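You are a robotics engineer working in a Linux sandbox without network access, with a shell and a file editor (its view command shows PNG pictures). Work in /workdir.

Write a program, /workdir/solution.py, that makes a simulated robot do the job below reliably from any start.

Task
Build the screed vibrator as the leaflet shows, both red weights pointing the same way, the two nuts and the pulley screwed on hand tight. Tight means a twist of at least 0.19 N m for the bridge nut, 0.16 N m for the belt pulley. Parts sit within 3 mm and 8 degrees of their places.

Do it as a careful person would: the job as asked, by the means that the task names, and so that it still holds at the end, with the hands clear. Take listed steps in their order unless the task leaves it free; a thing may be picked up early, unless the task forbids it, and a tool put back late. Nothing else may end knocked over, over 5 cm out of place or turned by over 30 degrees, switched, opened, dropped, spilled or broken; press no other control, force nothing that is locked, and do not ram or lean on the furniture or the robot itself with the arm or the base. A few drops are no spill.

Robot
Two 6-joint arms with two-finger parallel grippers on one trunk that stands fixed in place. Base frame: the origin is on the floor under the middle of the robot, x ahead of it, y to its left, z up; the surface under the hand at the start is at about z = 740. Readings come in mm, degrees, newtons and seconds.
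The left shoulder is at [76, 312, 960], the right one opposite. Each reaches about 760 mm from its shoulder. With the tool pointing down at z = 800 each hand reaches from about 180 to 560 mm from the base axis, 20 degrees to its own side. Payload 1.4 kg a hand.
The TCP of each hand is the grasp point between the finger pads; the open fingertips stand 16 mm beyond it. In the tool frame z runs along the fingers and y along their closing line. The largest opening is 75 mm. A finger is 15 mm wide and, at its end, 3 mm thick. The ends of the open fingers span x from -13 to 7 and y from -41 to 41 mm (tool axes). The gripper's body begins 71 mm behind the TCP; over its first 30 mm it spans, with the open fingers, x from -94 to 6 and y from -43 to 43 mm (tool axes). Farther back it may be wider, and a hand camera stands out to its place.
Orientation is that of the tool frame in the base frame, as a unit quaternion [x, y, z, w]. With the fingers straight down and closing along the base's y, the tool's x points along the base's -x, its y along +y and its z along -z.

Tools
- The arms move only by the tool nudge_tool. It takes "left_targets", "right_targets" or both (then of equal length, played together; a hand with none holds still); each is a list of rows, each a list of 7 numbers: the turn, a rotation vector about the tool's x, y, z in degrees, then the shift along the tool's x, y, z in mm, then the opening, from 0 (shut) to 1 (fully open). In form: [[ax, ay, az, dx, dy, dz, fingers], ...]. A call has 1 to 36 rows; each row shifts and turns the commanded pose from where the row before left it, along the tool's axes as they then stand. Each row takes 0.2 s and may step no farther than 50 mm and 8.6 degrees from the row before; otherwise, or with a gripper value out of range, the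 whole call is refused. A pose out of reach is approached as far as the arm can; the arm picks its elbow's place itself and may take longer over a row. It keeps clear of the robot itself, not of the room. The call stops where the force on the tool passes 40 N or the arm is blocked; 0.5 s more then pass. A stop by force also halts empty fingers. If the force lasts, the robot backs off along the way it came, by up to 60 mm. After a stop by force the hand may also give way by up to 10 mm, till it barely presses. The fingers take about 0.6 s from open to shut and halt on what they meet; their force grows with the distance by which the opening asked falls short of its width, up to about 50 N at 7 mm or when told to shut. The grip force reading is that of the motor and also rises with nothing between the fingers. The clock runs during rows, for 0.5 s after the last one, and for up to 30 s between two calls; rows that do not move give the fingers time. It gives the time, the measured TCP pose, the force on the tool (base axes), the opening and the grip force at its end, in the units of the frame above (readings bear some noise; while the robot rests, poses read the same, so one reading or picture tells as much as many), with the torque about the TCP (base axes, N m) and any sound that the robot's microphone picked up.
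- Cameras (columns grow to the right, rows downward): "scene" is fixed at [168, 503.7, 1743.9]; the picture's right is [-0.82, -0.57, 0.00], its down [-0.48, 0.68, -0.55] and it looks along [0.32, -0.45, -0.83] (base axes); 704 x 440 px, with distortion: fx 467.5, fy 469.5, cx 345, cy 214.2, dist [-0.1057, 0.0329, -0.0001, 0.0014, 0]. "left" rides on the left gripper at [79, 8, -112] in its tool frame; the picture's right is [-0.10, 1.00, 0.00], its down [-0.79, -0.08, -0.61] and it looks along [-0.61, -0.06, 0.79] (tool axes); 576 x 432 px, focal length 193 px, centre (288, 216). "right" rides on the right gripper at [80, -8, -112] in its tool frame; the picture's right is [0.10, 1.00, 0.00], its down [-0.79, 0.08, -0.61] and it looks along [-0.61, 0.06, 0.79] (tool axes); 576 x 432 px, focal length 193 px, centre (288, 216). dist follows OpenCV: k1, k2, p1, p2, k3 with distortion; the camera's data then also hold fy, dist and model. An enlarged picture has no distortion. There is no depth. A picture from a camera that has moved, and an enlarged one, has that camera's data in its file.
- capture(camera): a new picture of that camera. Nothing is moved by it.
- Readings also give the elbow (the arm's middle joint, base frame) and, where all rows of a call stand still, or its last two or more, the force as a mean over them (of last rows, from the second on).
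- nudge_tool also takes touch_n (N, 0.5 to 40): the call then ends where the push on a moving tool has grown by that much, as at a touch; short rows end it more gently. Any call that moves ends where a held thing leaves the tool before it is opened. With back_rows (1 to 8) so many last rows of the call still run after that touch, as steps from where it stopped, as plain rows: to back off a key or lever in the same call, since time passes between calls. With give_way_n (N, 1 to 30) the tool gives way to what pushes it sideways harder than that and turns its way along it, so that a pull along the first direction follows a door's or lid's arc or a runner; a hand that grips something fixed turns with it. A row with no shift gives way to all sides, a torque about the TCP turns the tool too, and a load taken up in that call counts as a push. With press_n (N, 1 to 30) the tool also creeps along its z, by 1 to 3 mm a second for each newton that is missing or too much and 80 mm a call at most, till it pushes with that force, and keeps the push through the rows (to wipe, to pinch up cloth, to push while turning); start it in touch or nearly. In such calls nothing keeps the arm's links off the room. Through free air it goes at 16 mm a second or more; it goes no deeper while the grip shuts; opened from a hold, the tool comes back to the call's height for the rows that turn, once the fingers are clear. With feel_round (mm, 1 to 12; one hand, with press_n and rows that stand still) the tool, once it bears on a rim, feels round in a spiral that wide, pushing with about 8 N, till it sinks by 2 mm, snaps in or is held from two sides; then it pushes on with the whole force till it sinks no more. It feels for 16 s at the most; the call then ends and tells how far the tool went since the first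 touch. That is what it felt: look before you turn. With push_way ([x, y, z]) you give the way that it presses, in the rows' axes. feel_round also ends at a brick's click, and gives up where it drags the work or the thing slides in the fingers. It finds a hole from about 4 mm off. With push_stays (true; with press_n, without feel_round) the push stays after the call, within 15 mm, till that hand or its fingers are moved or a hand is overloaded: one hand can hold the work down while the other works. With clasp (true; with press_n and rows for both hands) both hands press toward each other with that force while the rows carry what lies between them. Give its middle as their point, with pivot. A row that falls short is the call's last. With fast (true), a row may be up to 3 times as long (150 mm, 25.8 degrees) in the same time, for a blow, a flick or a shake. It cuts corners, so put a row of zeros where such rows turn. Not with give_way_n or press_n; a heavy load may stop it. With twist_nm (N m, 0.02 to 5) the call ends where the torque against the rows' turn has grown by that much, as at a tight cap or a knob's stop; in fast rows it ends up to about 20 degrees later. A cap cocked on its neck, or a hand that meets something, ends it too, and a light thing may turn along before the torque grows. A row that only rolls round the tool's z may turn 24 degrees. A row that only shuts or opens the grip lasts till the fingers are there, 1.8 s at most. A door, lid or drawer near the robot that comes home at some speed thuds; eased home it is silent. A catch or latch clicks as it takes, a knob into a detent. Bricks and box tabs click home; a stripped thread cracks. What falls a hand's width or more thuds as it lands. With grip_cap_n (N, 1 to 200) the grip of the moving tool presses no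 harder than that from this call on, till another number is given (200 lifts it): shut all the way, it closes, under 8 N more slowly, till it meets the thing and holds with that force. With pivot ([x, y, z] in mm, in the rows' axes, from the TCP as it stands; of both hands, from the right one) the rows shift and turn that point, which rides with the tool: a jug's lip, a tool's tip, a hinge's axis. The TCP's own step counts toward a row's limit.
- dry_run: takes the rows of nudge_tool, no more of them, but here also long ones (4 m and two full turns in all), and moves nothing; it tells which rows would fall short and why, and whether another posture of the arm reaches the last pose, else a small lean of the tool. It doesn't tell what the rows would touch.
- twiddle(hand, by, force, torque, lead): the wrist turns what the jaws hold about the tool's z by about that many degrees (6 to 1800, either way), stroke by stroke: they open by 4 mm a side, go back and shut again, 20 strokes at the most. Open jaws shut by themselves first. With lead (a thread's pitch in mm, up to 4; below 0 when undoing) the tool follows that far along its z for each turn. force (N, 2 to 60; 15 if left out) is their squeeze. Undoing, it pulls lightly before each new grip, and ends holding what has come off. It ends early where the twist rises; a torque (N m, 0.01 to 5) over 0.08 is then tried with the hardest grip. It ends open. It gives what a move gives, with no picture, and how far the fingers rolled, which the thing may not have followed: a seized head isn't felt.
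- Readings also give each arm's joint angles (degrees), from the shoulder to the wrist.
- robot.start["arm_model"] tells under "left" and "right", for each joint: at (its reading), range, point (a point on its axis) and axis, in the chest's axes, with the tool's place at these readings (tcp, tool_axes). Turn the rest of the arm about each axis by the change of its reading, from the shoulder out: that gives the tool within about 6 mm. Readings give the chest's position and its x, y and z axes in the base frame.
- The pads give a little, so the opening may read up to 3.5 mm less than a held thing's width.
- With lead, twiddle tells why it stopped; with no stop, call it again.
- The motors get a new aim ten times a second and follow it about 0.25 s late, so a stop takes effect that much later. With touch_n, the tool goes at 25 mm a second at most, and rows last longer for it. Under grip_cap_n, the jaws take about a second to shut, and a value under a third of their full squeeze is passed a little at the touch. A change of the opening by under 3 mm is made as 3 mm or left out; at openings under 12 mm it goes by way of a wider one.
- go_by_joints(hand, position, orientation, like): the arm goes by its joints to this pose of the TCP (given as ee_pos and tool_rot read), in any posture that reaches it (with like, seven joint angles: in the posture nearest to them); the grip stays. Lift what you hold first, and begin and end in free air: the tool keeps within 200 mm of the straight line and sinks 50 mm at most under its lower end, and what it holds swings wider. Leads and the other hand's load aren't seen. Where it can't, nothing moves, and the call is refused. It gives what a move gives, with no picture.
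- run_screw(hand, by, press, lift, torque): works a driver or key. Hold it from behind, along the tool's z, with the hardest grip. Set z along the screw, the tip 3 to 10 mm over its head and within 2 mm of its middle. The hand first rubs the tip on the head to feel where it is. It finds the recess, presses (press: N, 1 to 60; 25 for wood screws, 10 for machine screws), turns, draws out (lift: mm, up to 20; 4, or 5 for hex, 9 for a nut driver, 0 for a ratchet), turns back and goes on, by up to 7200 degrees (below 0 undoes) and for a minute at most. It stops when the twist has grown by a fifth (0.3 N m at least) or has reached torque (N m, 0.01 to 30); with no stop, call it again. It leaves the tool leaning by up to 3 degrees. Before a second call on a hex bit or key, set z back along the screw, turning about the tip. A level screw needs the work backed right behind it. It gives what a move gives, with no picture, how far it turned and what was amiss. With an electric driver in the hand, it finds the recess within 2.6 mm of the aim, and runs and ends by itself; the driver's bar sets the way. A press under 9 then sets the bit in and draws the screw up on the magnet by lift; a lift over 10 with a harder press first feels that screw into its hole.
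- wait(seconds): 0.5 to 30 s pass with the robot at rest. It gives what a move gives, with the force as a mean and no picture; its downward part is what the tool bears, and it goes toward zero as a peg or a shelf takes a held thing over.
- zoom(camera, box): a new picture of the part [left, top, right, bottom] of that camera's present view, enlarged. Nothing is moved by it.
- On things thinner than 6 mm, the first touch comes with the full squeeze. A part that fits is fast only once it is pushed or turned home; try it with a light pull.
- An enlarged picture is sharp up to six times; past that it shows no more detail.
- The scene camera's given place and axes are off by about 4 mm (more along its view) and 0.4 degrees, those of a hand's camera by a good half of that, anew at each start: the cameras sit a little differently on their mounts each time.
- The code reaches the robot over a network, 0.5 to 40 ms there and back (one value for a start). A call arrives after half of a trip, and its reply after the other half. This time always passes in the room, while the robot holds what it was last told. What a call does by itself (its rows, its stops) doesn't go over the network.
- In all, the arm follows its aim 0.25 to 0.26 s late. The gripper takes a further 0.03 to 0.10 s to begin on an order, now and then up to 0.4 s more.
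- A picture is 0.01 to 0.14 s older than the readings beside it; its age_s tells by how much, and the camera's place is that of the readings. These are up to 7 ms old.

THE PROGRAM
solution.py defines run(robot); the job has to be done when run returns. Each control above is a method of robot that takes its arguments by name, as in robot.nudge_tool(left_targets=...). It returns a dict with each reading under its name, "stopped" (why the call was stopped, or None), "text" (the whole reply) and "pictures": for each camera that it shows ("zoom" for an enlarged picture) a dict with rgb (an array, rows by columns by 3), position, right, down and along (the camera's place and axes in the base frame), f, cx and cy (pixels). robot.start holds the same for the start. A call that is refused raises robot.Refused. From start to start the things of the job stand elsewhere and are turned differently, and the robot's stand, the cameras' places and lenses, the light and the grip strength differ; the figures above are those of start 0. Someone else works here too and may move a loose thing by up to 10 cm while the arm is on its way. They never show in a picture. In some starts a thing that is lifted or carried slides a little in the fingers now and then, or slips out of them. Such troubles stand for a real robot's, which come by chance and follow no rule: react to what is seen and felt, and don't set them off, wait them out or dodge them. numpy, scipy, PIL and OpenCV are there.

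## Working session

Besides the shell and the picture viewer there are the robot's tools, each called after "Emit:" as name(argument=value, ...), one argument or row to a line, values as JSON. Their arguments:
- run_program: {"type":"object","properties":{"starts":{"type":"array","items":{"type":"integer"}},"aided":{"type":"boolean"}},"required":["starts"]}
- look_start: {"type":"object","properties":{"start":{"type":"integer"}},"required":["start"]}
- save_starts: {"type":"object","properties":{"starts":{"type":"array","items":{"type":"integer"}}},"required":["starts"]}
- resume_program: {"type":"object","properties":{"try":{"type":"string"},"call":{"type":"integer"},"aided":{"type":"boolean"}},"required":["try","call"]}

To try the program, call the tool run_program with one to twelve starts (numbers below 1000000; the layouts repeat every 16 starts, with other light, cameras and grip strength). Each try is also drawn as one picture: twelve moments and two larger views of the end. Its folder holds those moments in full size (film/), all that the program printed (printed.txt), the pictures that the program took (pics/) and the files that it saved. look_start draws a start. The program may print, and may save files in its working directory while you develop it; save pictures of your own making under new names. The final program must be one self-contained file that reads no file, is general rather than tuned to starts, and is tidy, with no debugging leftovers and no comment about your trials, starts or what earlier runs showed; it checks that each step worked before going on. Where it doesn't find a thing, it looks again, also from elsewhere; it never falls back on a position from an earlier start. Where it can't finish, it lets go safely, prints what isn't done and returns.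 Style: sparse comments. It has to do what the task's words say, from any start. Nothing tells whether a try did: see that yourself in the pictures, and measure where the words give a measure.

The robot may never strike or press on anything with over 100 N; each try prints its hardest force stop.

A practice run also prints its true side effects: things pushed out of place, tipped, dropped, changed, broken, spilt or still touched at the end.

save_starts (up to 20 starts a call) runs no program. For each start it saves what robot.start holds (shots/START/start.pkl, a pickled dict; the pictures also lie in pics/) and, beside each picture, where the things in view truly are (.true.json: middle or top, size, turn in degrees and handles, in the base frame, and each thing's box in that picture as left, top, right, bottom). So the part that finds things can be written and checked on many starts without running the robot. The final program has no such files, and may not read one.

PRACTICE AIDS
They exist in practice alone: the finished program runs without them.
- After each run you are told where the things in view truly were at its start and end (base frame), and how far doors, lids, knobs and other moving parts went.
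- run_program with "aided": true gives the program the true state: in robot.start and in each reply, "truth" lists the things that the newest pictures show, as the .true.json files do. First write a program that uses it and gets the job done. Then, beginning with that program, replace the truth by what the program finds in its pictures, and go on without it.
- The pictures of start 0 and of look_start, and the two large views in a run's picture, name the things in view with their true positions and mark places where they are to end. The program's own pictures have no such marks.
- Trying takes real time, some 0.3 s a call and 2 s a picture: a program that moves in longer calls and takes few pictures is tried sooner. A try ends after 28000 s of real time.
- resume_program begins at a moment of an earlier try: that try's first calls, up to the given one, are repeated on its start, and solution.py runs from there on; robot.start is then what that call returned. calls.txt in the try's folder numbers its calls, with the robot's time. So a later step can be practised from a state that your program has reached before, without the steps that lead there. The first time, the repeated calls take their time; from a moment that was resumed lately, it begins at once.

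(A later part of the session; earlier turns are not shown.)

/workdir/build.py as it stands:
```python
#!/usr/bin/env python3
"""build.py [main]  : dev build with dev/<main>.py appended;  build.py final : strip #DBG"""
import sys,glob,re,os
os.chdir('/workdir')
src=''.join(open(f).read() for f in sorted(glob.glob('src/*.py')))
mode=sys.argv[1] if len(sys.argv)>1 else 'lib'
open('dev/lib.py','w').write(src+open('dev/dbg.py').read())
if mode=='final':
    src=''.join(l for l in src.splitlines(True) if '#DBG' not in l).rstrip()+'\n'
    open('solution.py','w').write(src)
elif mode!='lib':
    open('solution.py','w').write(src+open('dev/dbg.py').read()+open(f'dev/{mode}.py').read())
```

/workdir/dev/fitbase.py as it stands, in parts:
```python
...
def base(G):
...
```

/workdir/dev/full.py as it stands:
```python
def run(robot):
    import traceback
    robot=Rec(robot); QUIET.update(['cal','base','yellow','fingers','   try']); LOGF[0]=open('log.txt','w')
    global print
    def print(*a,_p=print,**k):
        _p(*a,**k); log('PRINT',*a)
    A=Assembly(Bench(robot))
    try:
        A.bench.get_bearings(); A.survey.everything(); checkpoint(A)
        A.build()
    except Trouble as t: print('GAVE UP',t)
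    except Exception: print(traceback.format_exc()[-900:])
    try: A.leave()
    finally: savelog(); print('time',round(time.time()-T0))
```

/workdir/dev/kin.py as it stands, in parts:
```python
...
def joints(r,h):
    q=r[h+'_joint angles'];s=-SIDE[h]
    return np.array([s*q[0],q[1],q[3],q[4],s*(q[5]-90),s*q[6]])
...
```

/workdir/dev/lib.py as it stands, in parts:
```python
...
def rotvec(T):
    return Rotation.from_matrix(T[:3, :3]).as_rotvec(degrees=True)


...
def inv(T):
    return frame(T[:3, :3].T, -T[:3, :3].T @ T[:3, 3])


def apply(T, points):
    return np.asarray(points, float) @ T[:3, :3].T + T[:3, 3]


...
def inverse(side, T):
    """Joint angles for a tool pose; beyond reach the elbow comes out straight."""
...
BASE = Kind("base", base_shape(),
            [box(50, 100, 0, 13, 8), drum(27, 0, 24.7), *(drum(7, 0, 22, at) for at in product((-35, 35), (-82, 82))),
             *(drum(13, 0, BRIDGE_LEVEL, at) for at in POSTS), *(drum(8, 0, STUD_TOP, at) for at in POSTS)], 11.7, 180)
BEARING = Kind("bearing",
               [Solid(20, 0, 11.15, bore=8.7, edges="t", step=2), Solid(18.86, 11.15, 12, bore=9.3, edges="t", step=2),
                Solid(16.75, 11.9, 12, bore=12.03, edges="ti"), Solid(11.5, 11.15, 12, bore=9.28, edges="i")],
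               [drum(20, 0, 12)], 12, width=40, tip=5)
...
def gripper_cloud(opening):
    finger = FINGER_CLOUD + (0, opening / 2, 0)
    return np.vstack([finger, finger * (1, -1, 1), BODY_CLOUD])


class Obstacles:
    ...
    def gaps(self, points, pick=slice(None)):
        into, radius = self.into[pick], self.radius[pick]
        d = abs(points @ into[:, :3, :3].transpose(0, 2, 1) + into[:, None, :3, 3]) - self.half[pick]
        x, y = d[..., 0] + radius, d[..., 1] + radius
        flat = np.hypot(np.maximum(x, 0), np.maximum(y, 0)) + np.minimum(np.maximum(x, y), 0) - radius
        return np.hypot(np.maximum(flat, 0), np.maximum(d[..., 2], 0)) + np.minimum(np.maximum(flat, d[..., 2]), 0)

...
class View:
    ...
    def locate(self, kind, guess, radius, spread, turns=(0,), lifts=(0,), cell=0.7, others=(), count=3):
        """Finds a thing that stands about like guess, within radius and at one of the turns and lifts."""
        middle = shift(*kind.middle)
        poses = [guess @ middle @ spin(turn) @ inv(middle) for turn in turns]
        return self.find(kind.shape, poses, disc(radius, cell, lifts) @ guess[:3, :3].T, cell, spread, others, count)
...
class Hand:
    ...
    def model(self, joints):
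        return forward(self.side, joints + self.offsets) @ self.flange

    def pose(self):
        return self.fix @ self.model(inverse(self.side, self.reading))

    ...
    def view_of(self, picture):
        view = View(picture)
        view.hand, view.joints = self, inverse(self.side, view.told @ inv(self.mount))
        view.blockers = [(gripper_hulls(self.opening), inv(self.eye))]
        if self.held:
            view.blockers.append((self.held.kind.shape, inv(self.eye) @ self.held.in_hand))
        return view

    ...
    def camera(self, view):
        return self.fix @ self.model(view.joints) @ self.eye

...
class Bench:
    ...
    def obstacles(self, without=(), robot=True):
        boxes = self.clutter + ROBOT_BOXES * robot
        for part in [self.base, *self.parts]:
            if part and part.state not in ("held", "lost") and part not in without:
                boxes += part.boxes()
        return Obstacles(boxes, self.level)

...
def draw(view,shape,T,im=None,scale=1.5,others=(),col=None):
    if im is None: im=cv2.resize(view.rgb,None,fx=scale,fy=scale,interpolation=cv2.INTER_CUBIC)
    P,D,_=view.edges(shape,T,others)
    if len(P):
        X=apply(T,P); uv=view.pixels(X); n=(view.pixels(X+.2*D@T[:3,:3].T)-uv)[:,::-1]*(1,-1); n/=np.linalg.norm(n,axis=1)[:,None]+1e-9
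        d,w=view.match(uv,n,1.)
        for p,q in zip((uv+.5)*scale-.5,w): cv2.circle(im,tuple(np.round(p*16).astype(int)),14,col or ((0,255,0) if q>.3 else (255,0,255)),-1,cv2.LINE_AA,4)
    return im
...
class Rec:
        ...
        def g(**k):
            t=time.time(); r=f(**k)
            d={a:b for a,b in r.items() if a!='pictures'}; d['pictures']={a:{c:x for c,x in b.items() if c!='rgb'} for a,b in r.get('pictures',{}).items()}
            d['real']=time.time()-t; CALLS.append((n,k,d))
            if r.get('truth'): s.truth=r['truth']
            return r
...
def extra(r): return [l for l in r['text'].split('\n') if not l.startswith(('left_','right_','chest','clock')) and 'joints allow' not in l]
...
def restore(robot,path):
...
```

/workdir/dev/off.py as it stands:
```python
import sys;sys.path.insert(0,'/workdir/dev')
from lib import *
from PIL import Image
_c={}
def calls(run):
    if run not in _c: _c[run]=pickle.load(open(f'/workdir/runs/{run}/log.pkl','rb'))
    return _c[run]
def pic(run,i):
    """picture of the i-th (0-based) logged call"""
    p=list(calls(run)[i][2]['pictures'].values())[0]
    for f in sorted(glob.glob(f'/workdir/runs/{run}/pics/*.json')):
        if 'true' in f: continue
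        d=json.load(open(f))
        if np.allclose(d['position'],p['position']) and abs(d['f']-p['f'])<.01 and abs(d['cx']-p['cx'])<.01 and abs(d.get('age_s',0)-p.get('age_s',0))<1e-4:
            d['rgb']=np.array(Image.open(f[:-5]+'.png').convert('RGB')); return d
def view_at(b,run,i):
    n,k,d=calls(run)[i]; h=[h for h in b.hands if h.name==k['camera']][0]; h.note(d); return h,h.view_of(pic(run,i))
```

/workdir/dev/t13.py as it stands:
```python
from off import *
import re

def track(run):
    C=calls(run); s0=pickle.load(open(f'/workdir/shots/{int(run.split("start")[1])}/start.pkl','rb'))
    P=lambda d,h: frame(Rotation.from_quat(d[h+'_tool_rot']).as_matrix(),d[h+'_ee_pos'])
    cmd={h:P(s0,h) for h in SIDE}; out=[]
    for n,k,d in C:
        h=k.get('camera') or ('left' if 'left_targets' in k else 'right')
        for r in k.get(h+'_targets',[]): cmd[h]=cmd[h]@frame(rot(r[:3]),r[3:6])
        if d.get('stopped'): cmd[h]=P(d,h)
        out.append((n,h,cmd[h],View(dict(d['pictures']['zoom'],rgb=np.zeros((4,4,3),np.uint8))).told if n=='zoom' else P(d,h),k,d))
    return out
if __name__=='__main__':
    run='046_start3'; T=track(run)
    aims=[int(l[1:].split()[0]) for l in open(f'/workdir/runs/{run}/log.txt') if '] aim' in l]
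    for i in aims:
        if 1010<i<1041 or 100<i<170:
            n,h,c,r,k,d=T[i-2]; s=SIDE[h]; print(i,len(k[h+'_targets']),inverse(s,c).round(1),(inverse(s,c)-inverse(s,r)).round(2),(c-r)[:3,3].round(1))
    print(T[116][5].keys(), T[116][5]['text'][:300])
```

View /workdir/v/m.png

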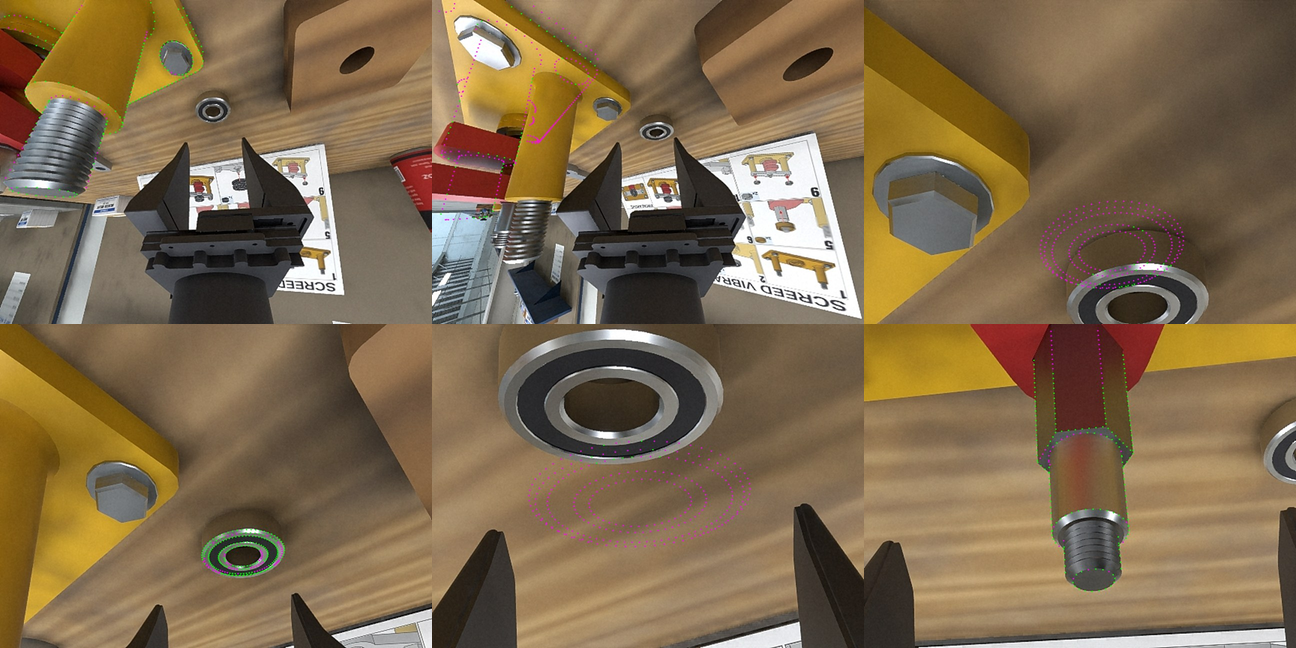

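```bash
cd /workdir; awk -F'[][ ]' '$2>=452 && $2<=475' runs/046_start8/log.txt | cut -c1-150; cd dev; python3 - <<'EOF'
from off import *
for i in (433,438,439,443,448,453): 
    n,k,d=calls('046_start8')[i-1]; print(i,n,[v for a,v in d.items() if a.startswith('left_joint')],d.get('left_torque'),[e[:100] for e in extra(d)])
EOF
cd ..; K=runs/046_start8/k; ls $K | grep "^04[35]"; ls runs/046_start8/pics | sed -n '1,3p'
```

```text
[452 490s] plan bearing [640.12  64.95] left fit 27.64 gap 7.0 tilt 36.0 to [523.34 -12.62] 0.0
[454 492s] orient 0.8 0.29 [ 0.69 -0.25  0.4 ] [ 0.06 -0.38 -0.04]
[455 492s] sight bearing 13 0.74 1.0 [-14.63   3.44   0.78]
[461 495s] sight bearing 6 0.82 1.0 [ 0.24  2.36 -0.06]
[470 499s] grip error [-0.27 -0.22  1.87] [-0.24  0.02  0.05]
[473 502s] held bearing 0.79 0.96 [0.12 0.12 0.47] [ 0.29 -0.43  0.  ] 38.8
[475 505s] orient 0.87 0.61 [ 1.13 -0.03  0.99] [-0.05 -0.28  0.13]
433 nudge_tool [[21.8, 73.9, 0.0, 28.2, 51.1, 92.7, 0.7]] [0.04, 0.02, 0.07] []
438 nudge_tool [[21.8, 75.6, 0.0, 21.8, 56.6, 92.7, 0.7]] [0.05, 0.07, 0.01] []
439 nudge_tool [[19.7, 61.6, 0.0, 54.4, 29.9, 80.3, -17.5]] [-0.06, -0.08, 0.06] []
443 nudge_tool [[19.3, 71.7, 0.0, 33.7, 44.5, 79.7, -18.4]] [-0.03, -0.08, 0.08] []
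448 nudge_tool [[19.5, 71.7, 0.0, 40.2, 36.7, 79.8, -18.0]] [-0.05, -0.09, -0.06] []
453 nudge_tool [[21.6, 67.8, 0.0, 45.0, 33.8, 92.6, -0.1]] [-0.04, 0.0, 0.01] []
0430_orient.jpg
0431_shaft.jpg
0432_gauge.jpg
0434_orient.jpg
0435_sight.jpg
0454_orient.jpg
0455_sight.jpg
000_left.json
000_left.png
000_right.json
```

```bash
cd /workdir/dev; cat > t16.py <<'EOF'
from t13 import *
run='046_start8'; T=track(run); b=restore(None,f'/workdir/runs/{run}/c5.pkl'); h=b.hands[0]; O=b.obstacles()
for i in (433,438,439,443,444,445,446,447,448,453):
    n,_,c,r,k,d=T[i-1]; P=h.model(inverse(1,r)); C=gripper_cloud(54); g=O.gaps(apply(P,C)); j=np.unravel_index(g.argmin(),g.shape)
    print(i,g.min().round(1),j[0]-len(b.clutter),C[j[1]],'cam',apply(inv(b.base.pose)@P,h.eye[:3,3]),d['left_ft_force'],(inverse(1,c)-inverse(1,r)).round(1))
EOF
python3 t16.py; cd ..; ls runs/046_start8/film | head -20; python3 - <<'EOF'
import cv2
im=cv2.imread('/workdir/shots/9/pics/000_scene.png'); cv2.imwrite('/workdir/v/m.png',cv2.resize(im[40:240,130:400],None,fx=4,fy=4,interpolation=cv2.INTER_CUBIC))
EOF
```

```text
433 30.7 13 [  72.  -22. -106.] cam [-17.42 133.01 129.6 ] [0.0, 0.0, 0.3] [-0.1  0.2  0.3 -0.6 -0.1  0.2]
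438 38.2 13 [  72.  -22. -106.] cam [-19.23 133.59 143.64] [8.2, -3.9, -0.9] [ 0.  -0.4  0.4 -0.8  0.1  0.1]
439 23.9 13 [  6.2 -56.  -55. ] cam [  1.55 170.84 116.53] [-15.2, 4.6, 0.1] [ 0.2  1.6 -1.9  2.1  0.3  0.6]
443 35.0 13 [  6.2 -56.  -55. ] cam [ 14.48 170.99 121.18] [-15.6, 5.0, 0.3] [ 0.   0.3 -0.5 -0.   0.1  0.3]
444 38.7 13 [  6.2 -56.  -55. ] cam [ 17.6  167.95 123.7 ] [-14.1, 4.3, -0.8] [ 0.2 -1.1  1.6 -1.1  0.2  0. ]
445 38.3 13 [  6.2 -56.  -55. ] cam [ 17.3  170.51 124.73] [17.0, -5.9, -1.6] [ 0.1 -1.   0.9 -0.6  0.1 -0.2]
446 34.8 13 [  8.   -43.   -88.67] cam [ 17.89 168.5  109.08] [2.1, -0.8, 1.1] [ 0.1  1.3 -0.8  0.3  0.1 -0.1]
447 16.5 23 [  6.2 -27.   15. ] cam [ 15.59 169.37  90.64] [3.3, -0.8, 0.4] [ 0.1  0.5 -0.6  0.2 -0.   0.1]
448 17.3 23 [  6.2 -27.   15. ] cam [ 15.23 168.56  91.68] [-13.2, 6.0, 0.4] [ 0.2 -0.5  0.3 -0.5 -0.1  0.2]
453 24.5 11 [  72.  -22. -106.] cam [ -9.22 132.87 105.83] [1.2, -0.7, -0.7] [-0.2 -0.1 -1.1  0.7 -0.3 -0.3]
00_0s.png
01_48s.png
02_87s.png
03_153s.png
04_247s.png
05_346s.png
06_532s.png
07_698s.png
08_863s.png
09_1061s.png
10_1247s.png
11_1483s.png
```

View /workdir/v/m.png

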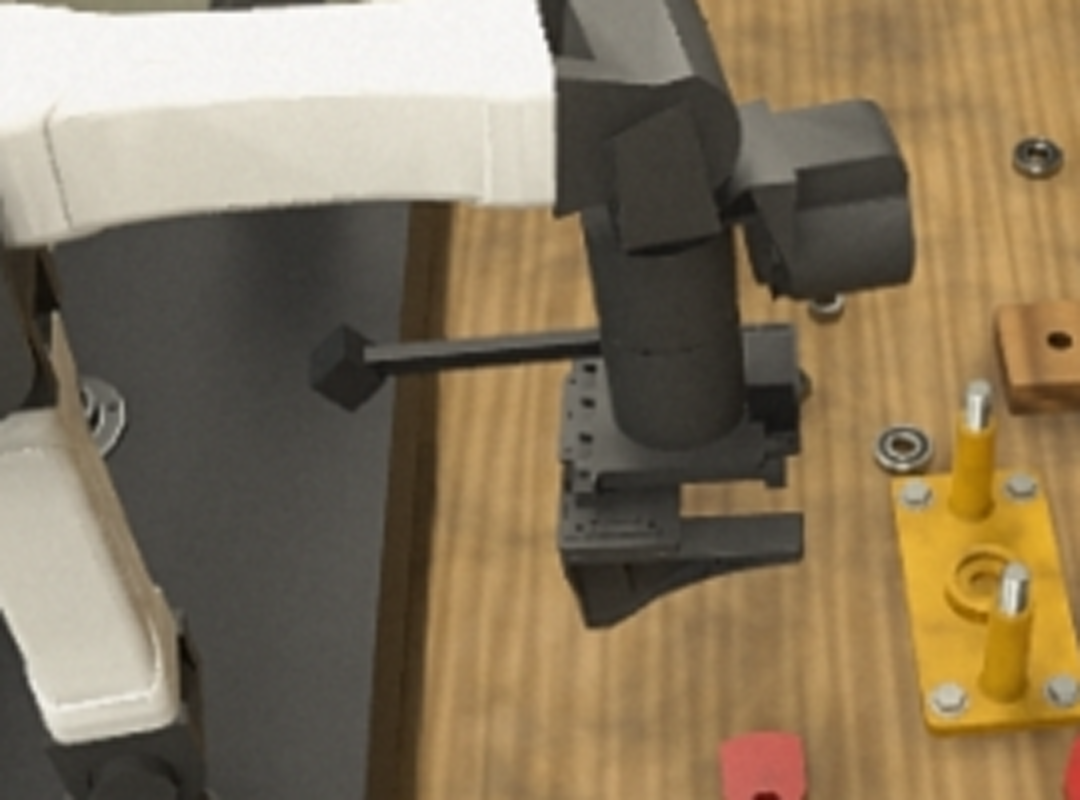

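```bash
cd /workdir/dev; cat > t17.py <<'EOF'
from t13 import *
run='046_start8'; b=restore(None,f'/workdir/runs/{run}/c5.pkl'); h=b.hands[0]; h.opening=54; h.fix=np.eye(4)
part=[p for p in b.parts if p.kind is BEARING and p.state=='loose'][0]; print(part.pose[:3,3])
ims=[]
for i in (435,441,442,449,455):
    v=h.view_of(pic(run,i-1)); cam=h.camera(v)
    f=v.locate(BEARING,inv(cam)@part.pose,45,(3,3,3,9,9,9),(0,),np.arange(-24,25,4),.7,count=6); T=cam@f.pose
    print(i,f.quality,T[:3,3]-part.pose[:3,3],rotvec(T),v.joints.round(1),f.pose[:3,3])
for i in (434,440,454):
    v=h.view_of(pic(run,i-1)); g=inv(h.camera(v))@b.base.pose
    f=v.locate(BASE,g,30,(4,4,4,10,10,10),(-3,0,3),np.arange(-20,21,5),1.5,count=8); print(i,f.quality,(inv(g)@f.pose)[:3,3],rotvec(inv(g)@f.pose))
    ims.append(draw(v,BASE.shape,g,scale=1))
cv2.imwrite('/workdir/v/m.png',np.hstack(ims)[...,::-1])
EOF
python3 t17.py
```

```text
[624.08  69.39 741.1 ]
435 0.7932881875639165 [ 2.91 -0.64  0.36] [-0.02 -0.18 -0.  ] [-21.8  73.8  28.3  51.1  -2.7  -0.7] [ -3.89 -67.42 169.63]
441 0.8501289709809847 [20.56 -6.09 20.79] [-0.79 -2.82  0.  ] [-19.8  61.5  54.5  30.9   9.7  17.5] [  8.   -51.19 172.63]
442 0.9061270481262013 [16.59 -4.65 16.02] [-1.03 -2.75  0.  ] [-19.8  61.5  54.5  30.9   9.7  17.5] [  5.89 -56.99 170.16]
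449 0.7114131503949811 [ 1.77 -1.21  0.24] [ 0.05 -0.22  0.  ] [-19.5  71.7  40.1  36.8  10.2  18. ] [ -8.44 -52.11 142.18]
455 0.8293345823151526 [ 1.48 -1.01  0.77] [ 0.05 -0.41  0.  ] [-21.7  67.7  45.1  33.9  -2.6   0.1] [ -7.86 -65.95 145.34]
434 0.654083691823449 [1.81 0.26 0.88] [-0.19 -0.27 -0.08]
440 0.32952399383873215 [ 25.3  -14.15  19.05] [ 1.14 -0.47 -0.76]
454 0.8048513759092106 [ 0.71 -0.25  0.37] [ 0.08 -0.38 -0.03]
```

View /workdir/v/m.png

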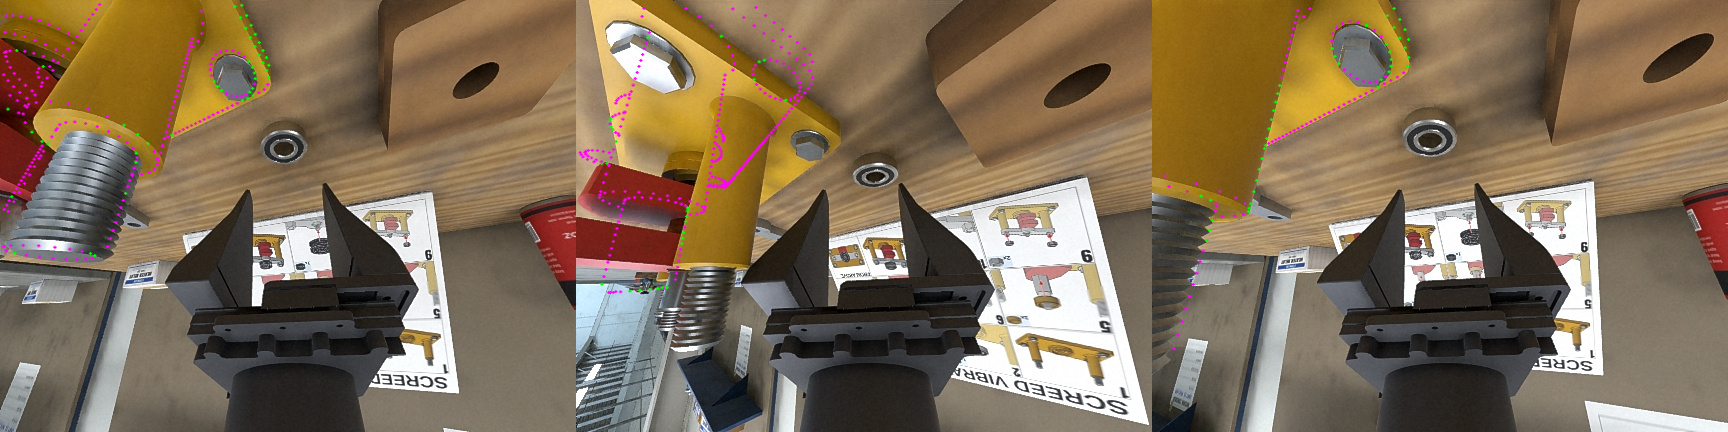

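```bash
cd /workdir; ls; wc -l src/*.py dev/dbg.py dev/full.py build.py; cat src/a_geo.py
```

```text
build.py
dev
mont.py
pics
runs
shots
solution.py
src
start0
v
   150 src/a_geo.py
   309 src/b_shapes.py
   141 src/c_vision.py
   202 src/d_hand.py
   249 src/e_bench.py
   192 src/f_survey.py
   229 src/g_plan.py
   193 src/h_skills.py
   404 src/i_job.py
    88 dev/dbg.py
    14 dev/full.py
    12 build.py
  2183 total
"""Assembles the screed vibrator with two soft arms, guided by their hand cameras.

Poses are 4x4 matrices in mm and degrees. The arms' joint offsets are calibrated on the
fixed base plate, and every fine move is corrected from edge fits of the parts' outlines.
"""
from contextlib import suppress
from dataclasses import dataclass, replace
from itertools import permutations, product, takewhile

import cv2
import numpy as np
from scipy.optimize import least_squares
from scipy.spatial import ConvexHull
from scipy.spatial.transform import Rotation

SIDE = {"left": 1, "right": -1}
NOMINAL_BENCH = 740.0
UP = np.array([0.0, 0.0, 1.0])


class Trouble(Exception):
    """A step did not work out."""


# ---------------------------------------------------------------- frames and kinematics

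def cos_sin(angle):
    return np.cos(np.radians(angle)), np.sin(np.radians(angle))


def rx(angle):
    c, s = cos_sin(angle)
    return np.array([[1, 0, 0], [0, c, -s], [0, s, c]])


def ry(angle):
    c, s = cos_sin(angle)
    return np.array([[c, 0, s], [0, 1, 0], [-s, 0, c]])


def rz(angle):
    c, s = cos_sin(angle)
    return np.array([[c, -s, 0], [s, c, 0], [0, 0, 1]])


def rot(vector):
    return cv2.Rodrigues(np.radians(np.asarray(vector, float)))[0]


def rotvec(T):
    return Rotation.from_matrix(T[:3, :3]).as_rotvec(degrees=True)


def frame(R=None, p=(0, 0, 0)):
    T = np.eye(4)
    if R is not None:
        T[:3, :3] = R
    T[:3, 3] = p
    return T


def shift(x=0.0, y=0.0, z=0.0):
    return frame(p=(x, y, z))


def spin(angle):
    return frame(rz(angle))


def inv(T):
    return frame(T[:3, :3].T, -T[:3, :3].T @ T[:3, 3])


def apply(T, points):
    return np.asarray(points, float) @ T[:3, :3].T + T[:3, 3]


def norm(v):
    return float(np.linalg.norm(v))


def wrap(angle, period=360):
    return (angle + period / 2) % period - period / 2


def bearing_of(v):
    return float(np.degrees(np.arctan2(v[1], v[0])))


def lean_of(T):
    return float(np.degrees(np.arccos(np.clip(T[2, 2], -1, 1))))


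def upright(T):
    axis = np.cross(T[:3, 2], UP)
    return frame(rot(axis / max(norm(axis), 1e-9) * lean_of(T)) @ T[:3, :3], T[:3, 3])


def about(point, R):
    return shift(*point) @ frame(R) @ shift(*np.negative(point))


def tool_axes(heading, tilt, roll=0):
    """Fingers down, then tilted to point along the heading; the camera trails."""
    return rz(heading) @ ry(180 - tilt) @ rz(roll)


def between(A, B, step, turn):
    """Poses from A (left out) to B, at most step and turn apart."""
    D = inv(A) @ B
    v = rotvec(D)
    n = int(max(1, np.ceil(norm(D[:3, 3]) / step), np.ceil(norm(v) / turn)))
    return [A @ frame(rot(v * i / n), D[:3, 3] * i / n) for i in range(1, n + 1)]


UPPER_ARM, FOREARM, WRIST, HAND = 264.0, np.array([-60.0, 0, 245]), 74.0, np.array([44, 0, 166.4])


def shoulder(side):
    return np.array([60.0, 300.0 * side, 960.0])


def forward(side, q):
    pitch = ry(q[1] + q[2] + q[3])
    R = pitch @ rx(q[4]) @ rz(q[5])
    p = (20, 0, 0) + UPPER_ARM * ry(q[1])[:, 2] + ry(q[1] + q[2]) @ FOREARM + WRIST * pitch[:, 2] + R @ HAND
    return frame(rz(q[0]), shoulder(side)) @ frame(R, p)


def inverse(side, T):
    """Joint angles for a tool pose; beyond reach the elbow comes out straight."""
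    w = T[:3, 3] - T[:3, :3] @ HAND - shoulder(side)
    swing = bearing_of(w)
    M = rz(-swing) @ T[:3, :3]
    pitch = np.arctan2(M[0, 2], M[2, 2]) % (2 * np.pi)
    r, z = np.hypot(w[0], w[1]) - 20 - WRIST * np.sin(pitch), w[2] - WRIST * np.cos(pitch)
    fore = norm(FOREARM)
    bend = np.arccos(np.clip((r * r + z * z - UPPER_ARM ** 2 - fore ** 2) / (2 * UPPER_ARM * fore), -1, 1))
    lift = np.arctan2(r, z) - np.arctan2(fore * np.sin(bend), UPPER_ARM + fore * np.cos(bend))
    elbow = bend + np.arctan2(-FOREARM[0], FOREARM[2])
    rest = lift, elbow, pitch - lift - elbow, -np.arcsin(np.clip(M[1, 2], -1, 1)), np.arctan2(M[1, 0], M[1, 1])
    return np.array([swing, *np.degrees(rest)])


def joint_margin(side, q):
    low, high = (-66, -80, 24, -85, -82, -114), (140, 112, 165, 85, 82, 114)
    q = q * (side, 1, 1, 1, 1, 1)
    return float(min((q - low).min(), (high - q).min()))
```

```bash
cd /workdir; cat src/d_hand.py
```

```text
# ---------------------------------------------------------------- one arm

STIFFNESS = np.array([80, 80, 80, 10, 10, 10]) * 1000 * np.radians(1) ** 2    # N mm per square degree


class Hand:
    """An arm with its gripper and camera. Poses are true ones unless they are called readings."""

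    def __init__(self, robot, name):
        self.robot, self.name, self.side = robot, name, SIDE[name]
        self.note(robot.start)
        self.command, self.jaws = self.reading, FULL_OPENING
        self.mount = inv(self.reading) @ View(robot.start["pictures"][name]).told
        self.eye, self.flange, self.offsets = self.mount, np.eye(4), np.zeros(6)
        self.fix = np.eye(4)      # what the last picture of the base adds to the model
        self.held = None
        self.parked = False

    def note(self, reply):
        n = self.name
        if n + "_ee_pos" in reply:
            self.reading = frame(Rotation.from_quat(reply[n + "_tool_rot"]).as_matrix(), reply[n + "_ee_pos"])
            self.opening = reply[n + "_opening"]
            self.force, self.torque = np.array(reply[n + "_ft_force"]), np.array(reply[n + "_torque"])

    def model(self, joints):
        return forward(self.side, joints + self.offsets) @ self.flange

    def pose(self):
        return self.fix @ self.model(inverse(self.side, self.reading))

    def joints_for(self, T):
        return inverse(self.side, inv(self.fix) @ T @ inv(self.flange)) - self.offsets

    def reading_for(self, T):
        return forward(self.side, self.joints_for(T))

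    def margin(self, T):
        return joint_margin(self.side, self.joints_for(T))

    def rows(self, readings):
        """Rows at the controller's resolution; the command follows them."""
        rows = []
        for target in readings:
            D = inv(self.command) @ target
            turn, step = rotvec(D).round(2), D[:3, 3].round(1)
            self.command = self.command @ frame(rot(turn), step)
            rows.append([float(v) for v in (*turn, *step, self.jaws / FULL_OPENING)])
        return rows

    def play(self, readings, **options):
        """Commands these readings row by row; tells why the arm stopped early, if it did."""
        self.parked = False
        path = [T for A, B in zip([self.command, *readings], readings) for T in between(A, B, 45, 8.3)]
        for i in range(0, len(path), 36):
            before = self.command
            try:
                reply = self.robot.nudge_tool(**{self.name + "_targets": self.rows(path[i:i + 36])}, **options)
            except self.robot.Refused as refusal:
                self.command = before
                raise Trouble(f"a move was refused ({refusal})") from None
            self.note(reply)
            stopped = reply["stopped"] or ("out of reach" if "out of reach" in reply["text"] else None)
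            if stopped:
                self.command = self.reading
                if "torque" not in stopped: log("stopped", self.name, stopped[:110])  #DBG
                if self.held and "left the tool" in stopped:
                    raise Trouble(f"the {self.held.kind.name} slipped out")
                return stopped
        return None

    def drive(self, postures, **options):
        return self.play([forward(self.side, q) for q in postures], **options)

    def jacobian(self, q, point):
        """How a point of the tool moves per degree of each joint."""
        return np.array([apply(self.fix @ self.model(q + e), point) - apply(self.fix @ self.model(q - e), point)
                         for e in np.eye(6) / 2]).T

    def leaning(self, q, point, force):
        """The joints' command with which, standing at q, a point of the tool pushes with this force."""
        return q + self.jacobian(q, point).T @ force / STIFFNESS

    def push(self, point, force):
        start, end = inverse(self.side, self.command), self.leaning(inverse(self.side, self.reading), point, force)
        return self.drive([start + (end - start) * min(1, k / 4) for k in range(1, 7)])

    def slide(self, move, step=12.0, rest=0):
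        """Moves by a displacement given in the room's axes, keeping the command's lead."""
        here = self.pose()
        lead = self.reading @ inv(self.command)
        path = [inv(lead) @ self.reading_for(T) for T in between(here, move @ here, step, 6)]
        return self.play(path + path[-1:] * rest)

    def lower(self, point, way, most, force):
        """Moves a point of the tool along a way till it is held back with about this force, or has gone that far."""
        J = self.jacobian(inverse(self.side, self.reading), point).T @ way
        give = J @ (J / STIFFNESS)
        start, sent, gone = apply(self.pose(), point), 0.0, 0.0
        while gone < most and sent - gone < force * give + 1.5:
            step = np.clip(2.5 * give, 3, 10)
            if self.slide(shift(*(step * way)), 3.5):
                break
            sent, gone = sent + step, (apply(self.pose(), point) - start) @ way
        return gone

    def turn(self, centre, angle, rise=0.0, step=8.0, down=0.0, aside=0.0, **options):
        """Turns about the upright through the centre, pushing down and along the jaws' closing line."""
        n = int(np.ceil(abs(angle) / step))
        poses = [shift(z=rise * i / n) @ about(centre, rz(angle * i / n)) @ self.pose() for i in [*range(1, n + 1), n]]
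        return self.drive([self.leaning(self.joints_for(T), PAD, aside * T[:3, 1] - down * UP) for T in poses], **options)

    def pull(self, point, move, down):
        """Draws a point of the tool along while it bears down."""
        self.push(point, -down * UP)
        poses = between(self.pose(), shift(*move) @ self.pose(), 5, 5)
        return self.drive([self.leaning(self.joints_for(T), point, -down * UP) for T in poses + poses[-1:]])

    def heading(self):
        return bearing_of(self.pose()[:, 1]) - 90

    def error(self, goal, point=(0, 0, 0)):
        """How far a point of the tool and the tool's axes are from where the goal has them."""
        here = self.pose()
        return apply(goal, point) - apply(here, point), rotvec(goal @ inv(here))

    def lead(self):
        return inverse(self.side, self.command) - inverse(self.side, self.reading)

    def swoop(self, joints, rise):
        """Comes down to a command always by the same path, which makes the joints' lag repeat."""
        end, aside = forward(self.side, joints), rz(joints[0])[:, 1] * 0.35
        corners = [self.command, shift(*(rise * (UP + aside))) @ end, shift(z=rise / 2) @ end, end]
        return self.play([T for A, B, step in zip(corners, corners[1:], (14, 5, 4)) for T in between(A, B, step, 4)])

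    def settle(self, goal, within=1.0, tries=5, step=12.0):
        for _ in range(tries):
            miss, turn = self.error(goal)
            if norm(miss) < within and norm(turn) < within:
                return True
            if self.slide(goal @ inv(self.pose()), step):
                return False
        return norm(self.error(goal)[0]) < 2 * within

    def swing(self, waypoints, rest=2):
        """Goes through joint waypoints."""
        path, q = [], inverse(self.side, self.command)
        for target in waypoints:
            for n in range(1, 400):
                leg = [forward(self.side, q + (target - q) * i / n) for i in range(n + 1)]
                steps = [inv(A) @ B for A, B in zip(leg, leg[1:])]
                if all(norm(D[:3, 3]) < 36 and np.trace(D[:3, :3]) > 1 + 2 * cos_sin(7.5)[0] for D in steps):
                    break
            path, q = path + leg[1:], target
        return self.play(path + path[-1:] * rest)

    def set_jaws(self, width):
        self.jaws = float(np.clip(width, 0, FULL_OPENING))
        self.play([self.command] * 2)

    def grips(self, kind):
        return abs(self.opening - kind.width + 1) < 4

    def view_of(self, picture):
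        view = View(picture)
        view.hand, view.joints = self, inverse(self.side, view.told @ inv(self.mount))
        view.blockers = [(gripper_hulls(self.opening), inv(self.eye))]
        if self.held:
            view.blockers.append((self.held.kind.shape, inv(self.eye) @ self.held.in_hand))
        return view

    def zoom(self, left, top, width):
        width = int(np.clip(width, 96, 576)) // 4 * 4
        left, top = int(np.clip(left, 0, 576 - width)), int(np.clip(top, 0, 432 - width * 3 // 4))
        reply = self.robot.zoom(camera=self.name, box=[left, top, left + width, top + width * 3 // 4])
        self.note(reply)
        return self.view_of(reply["pictures"]["zoom"])

    def look(self, point, radius):
        """A picture enlarged around a ball in the room."""
        X = apply(inv(self.pose() @ self.eye), point)
        u, v = (288, 216) + 193.4 * X[:2] / max(X[2], 20)
        width = np.clip(2.7 * 193.4 * radius * norm(X) / max(X[2], 20) ** 2, 96, 576)
        return self.zoom(u - width / 2, v - width * 3 / 8, width)

    def camera(self, view):
        return self.fix @ self.model(view.joints) @ self.eye

    def find_fingers(self):
        """Places the camera relative to the fingertips."""
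        view, start = self.zoom(180, 135, 216), inv(self.mount)
        view.blockers = []
        nudges = [np.zeros(3), *(3.5 * s * axis for axis in np.eye(3) for s in (-1, 1))]
        fit = max((view.refine(finger_edges(self.opening), start @ shift(*d), (0.1, 0.1, 0.1, 4, 4, 4),
                               (8, 6, 4, 3, 2, 1.5, 1, 1), prior=start) for d in nudges), key=lambda f: f.quality)
        log("fingers", self.name, fit.quality, (self.mount @ fit.pose)[:3, 3])  #DBG
        keep("fingers", view, finger_edges(self.opening), fit.pose)  #DBG
        if fit.quality > 0.5:
            self.eye = inv(fit.pose)
        return fit.quality > 0.5
```

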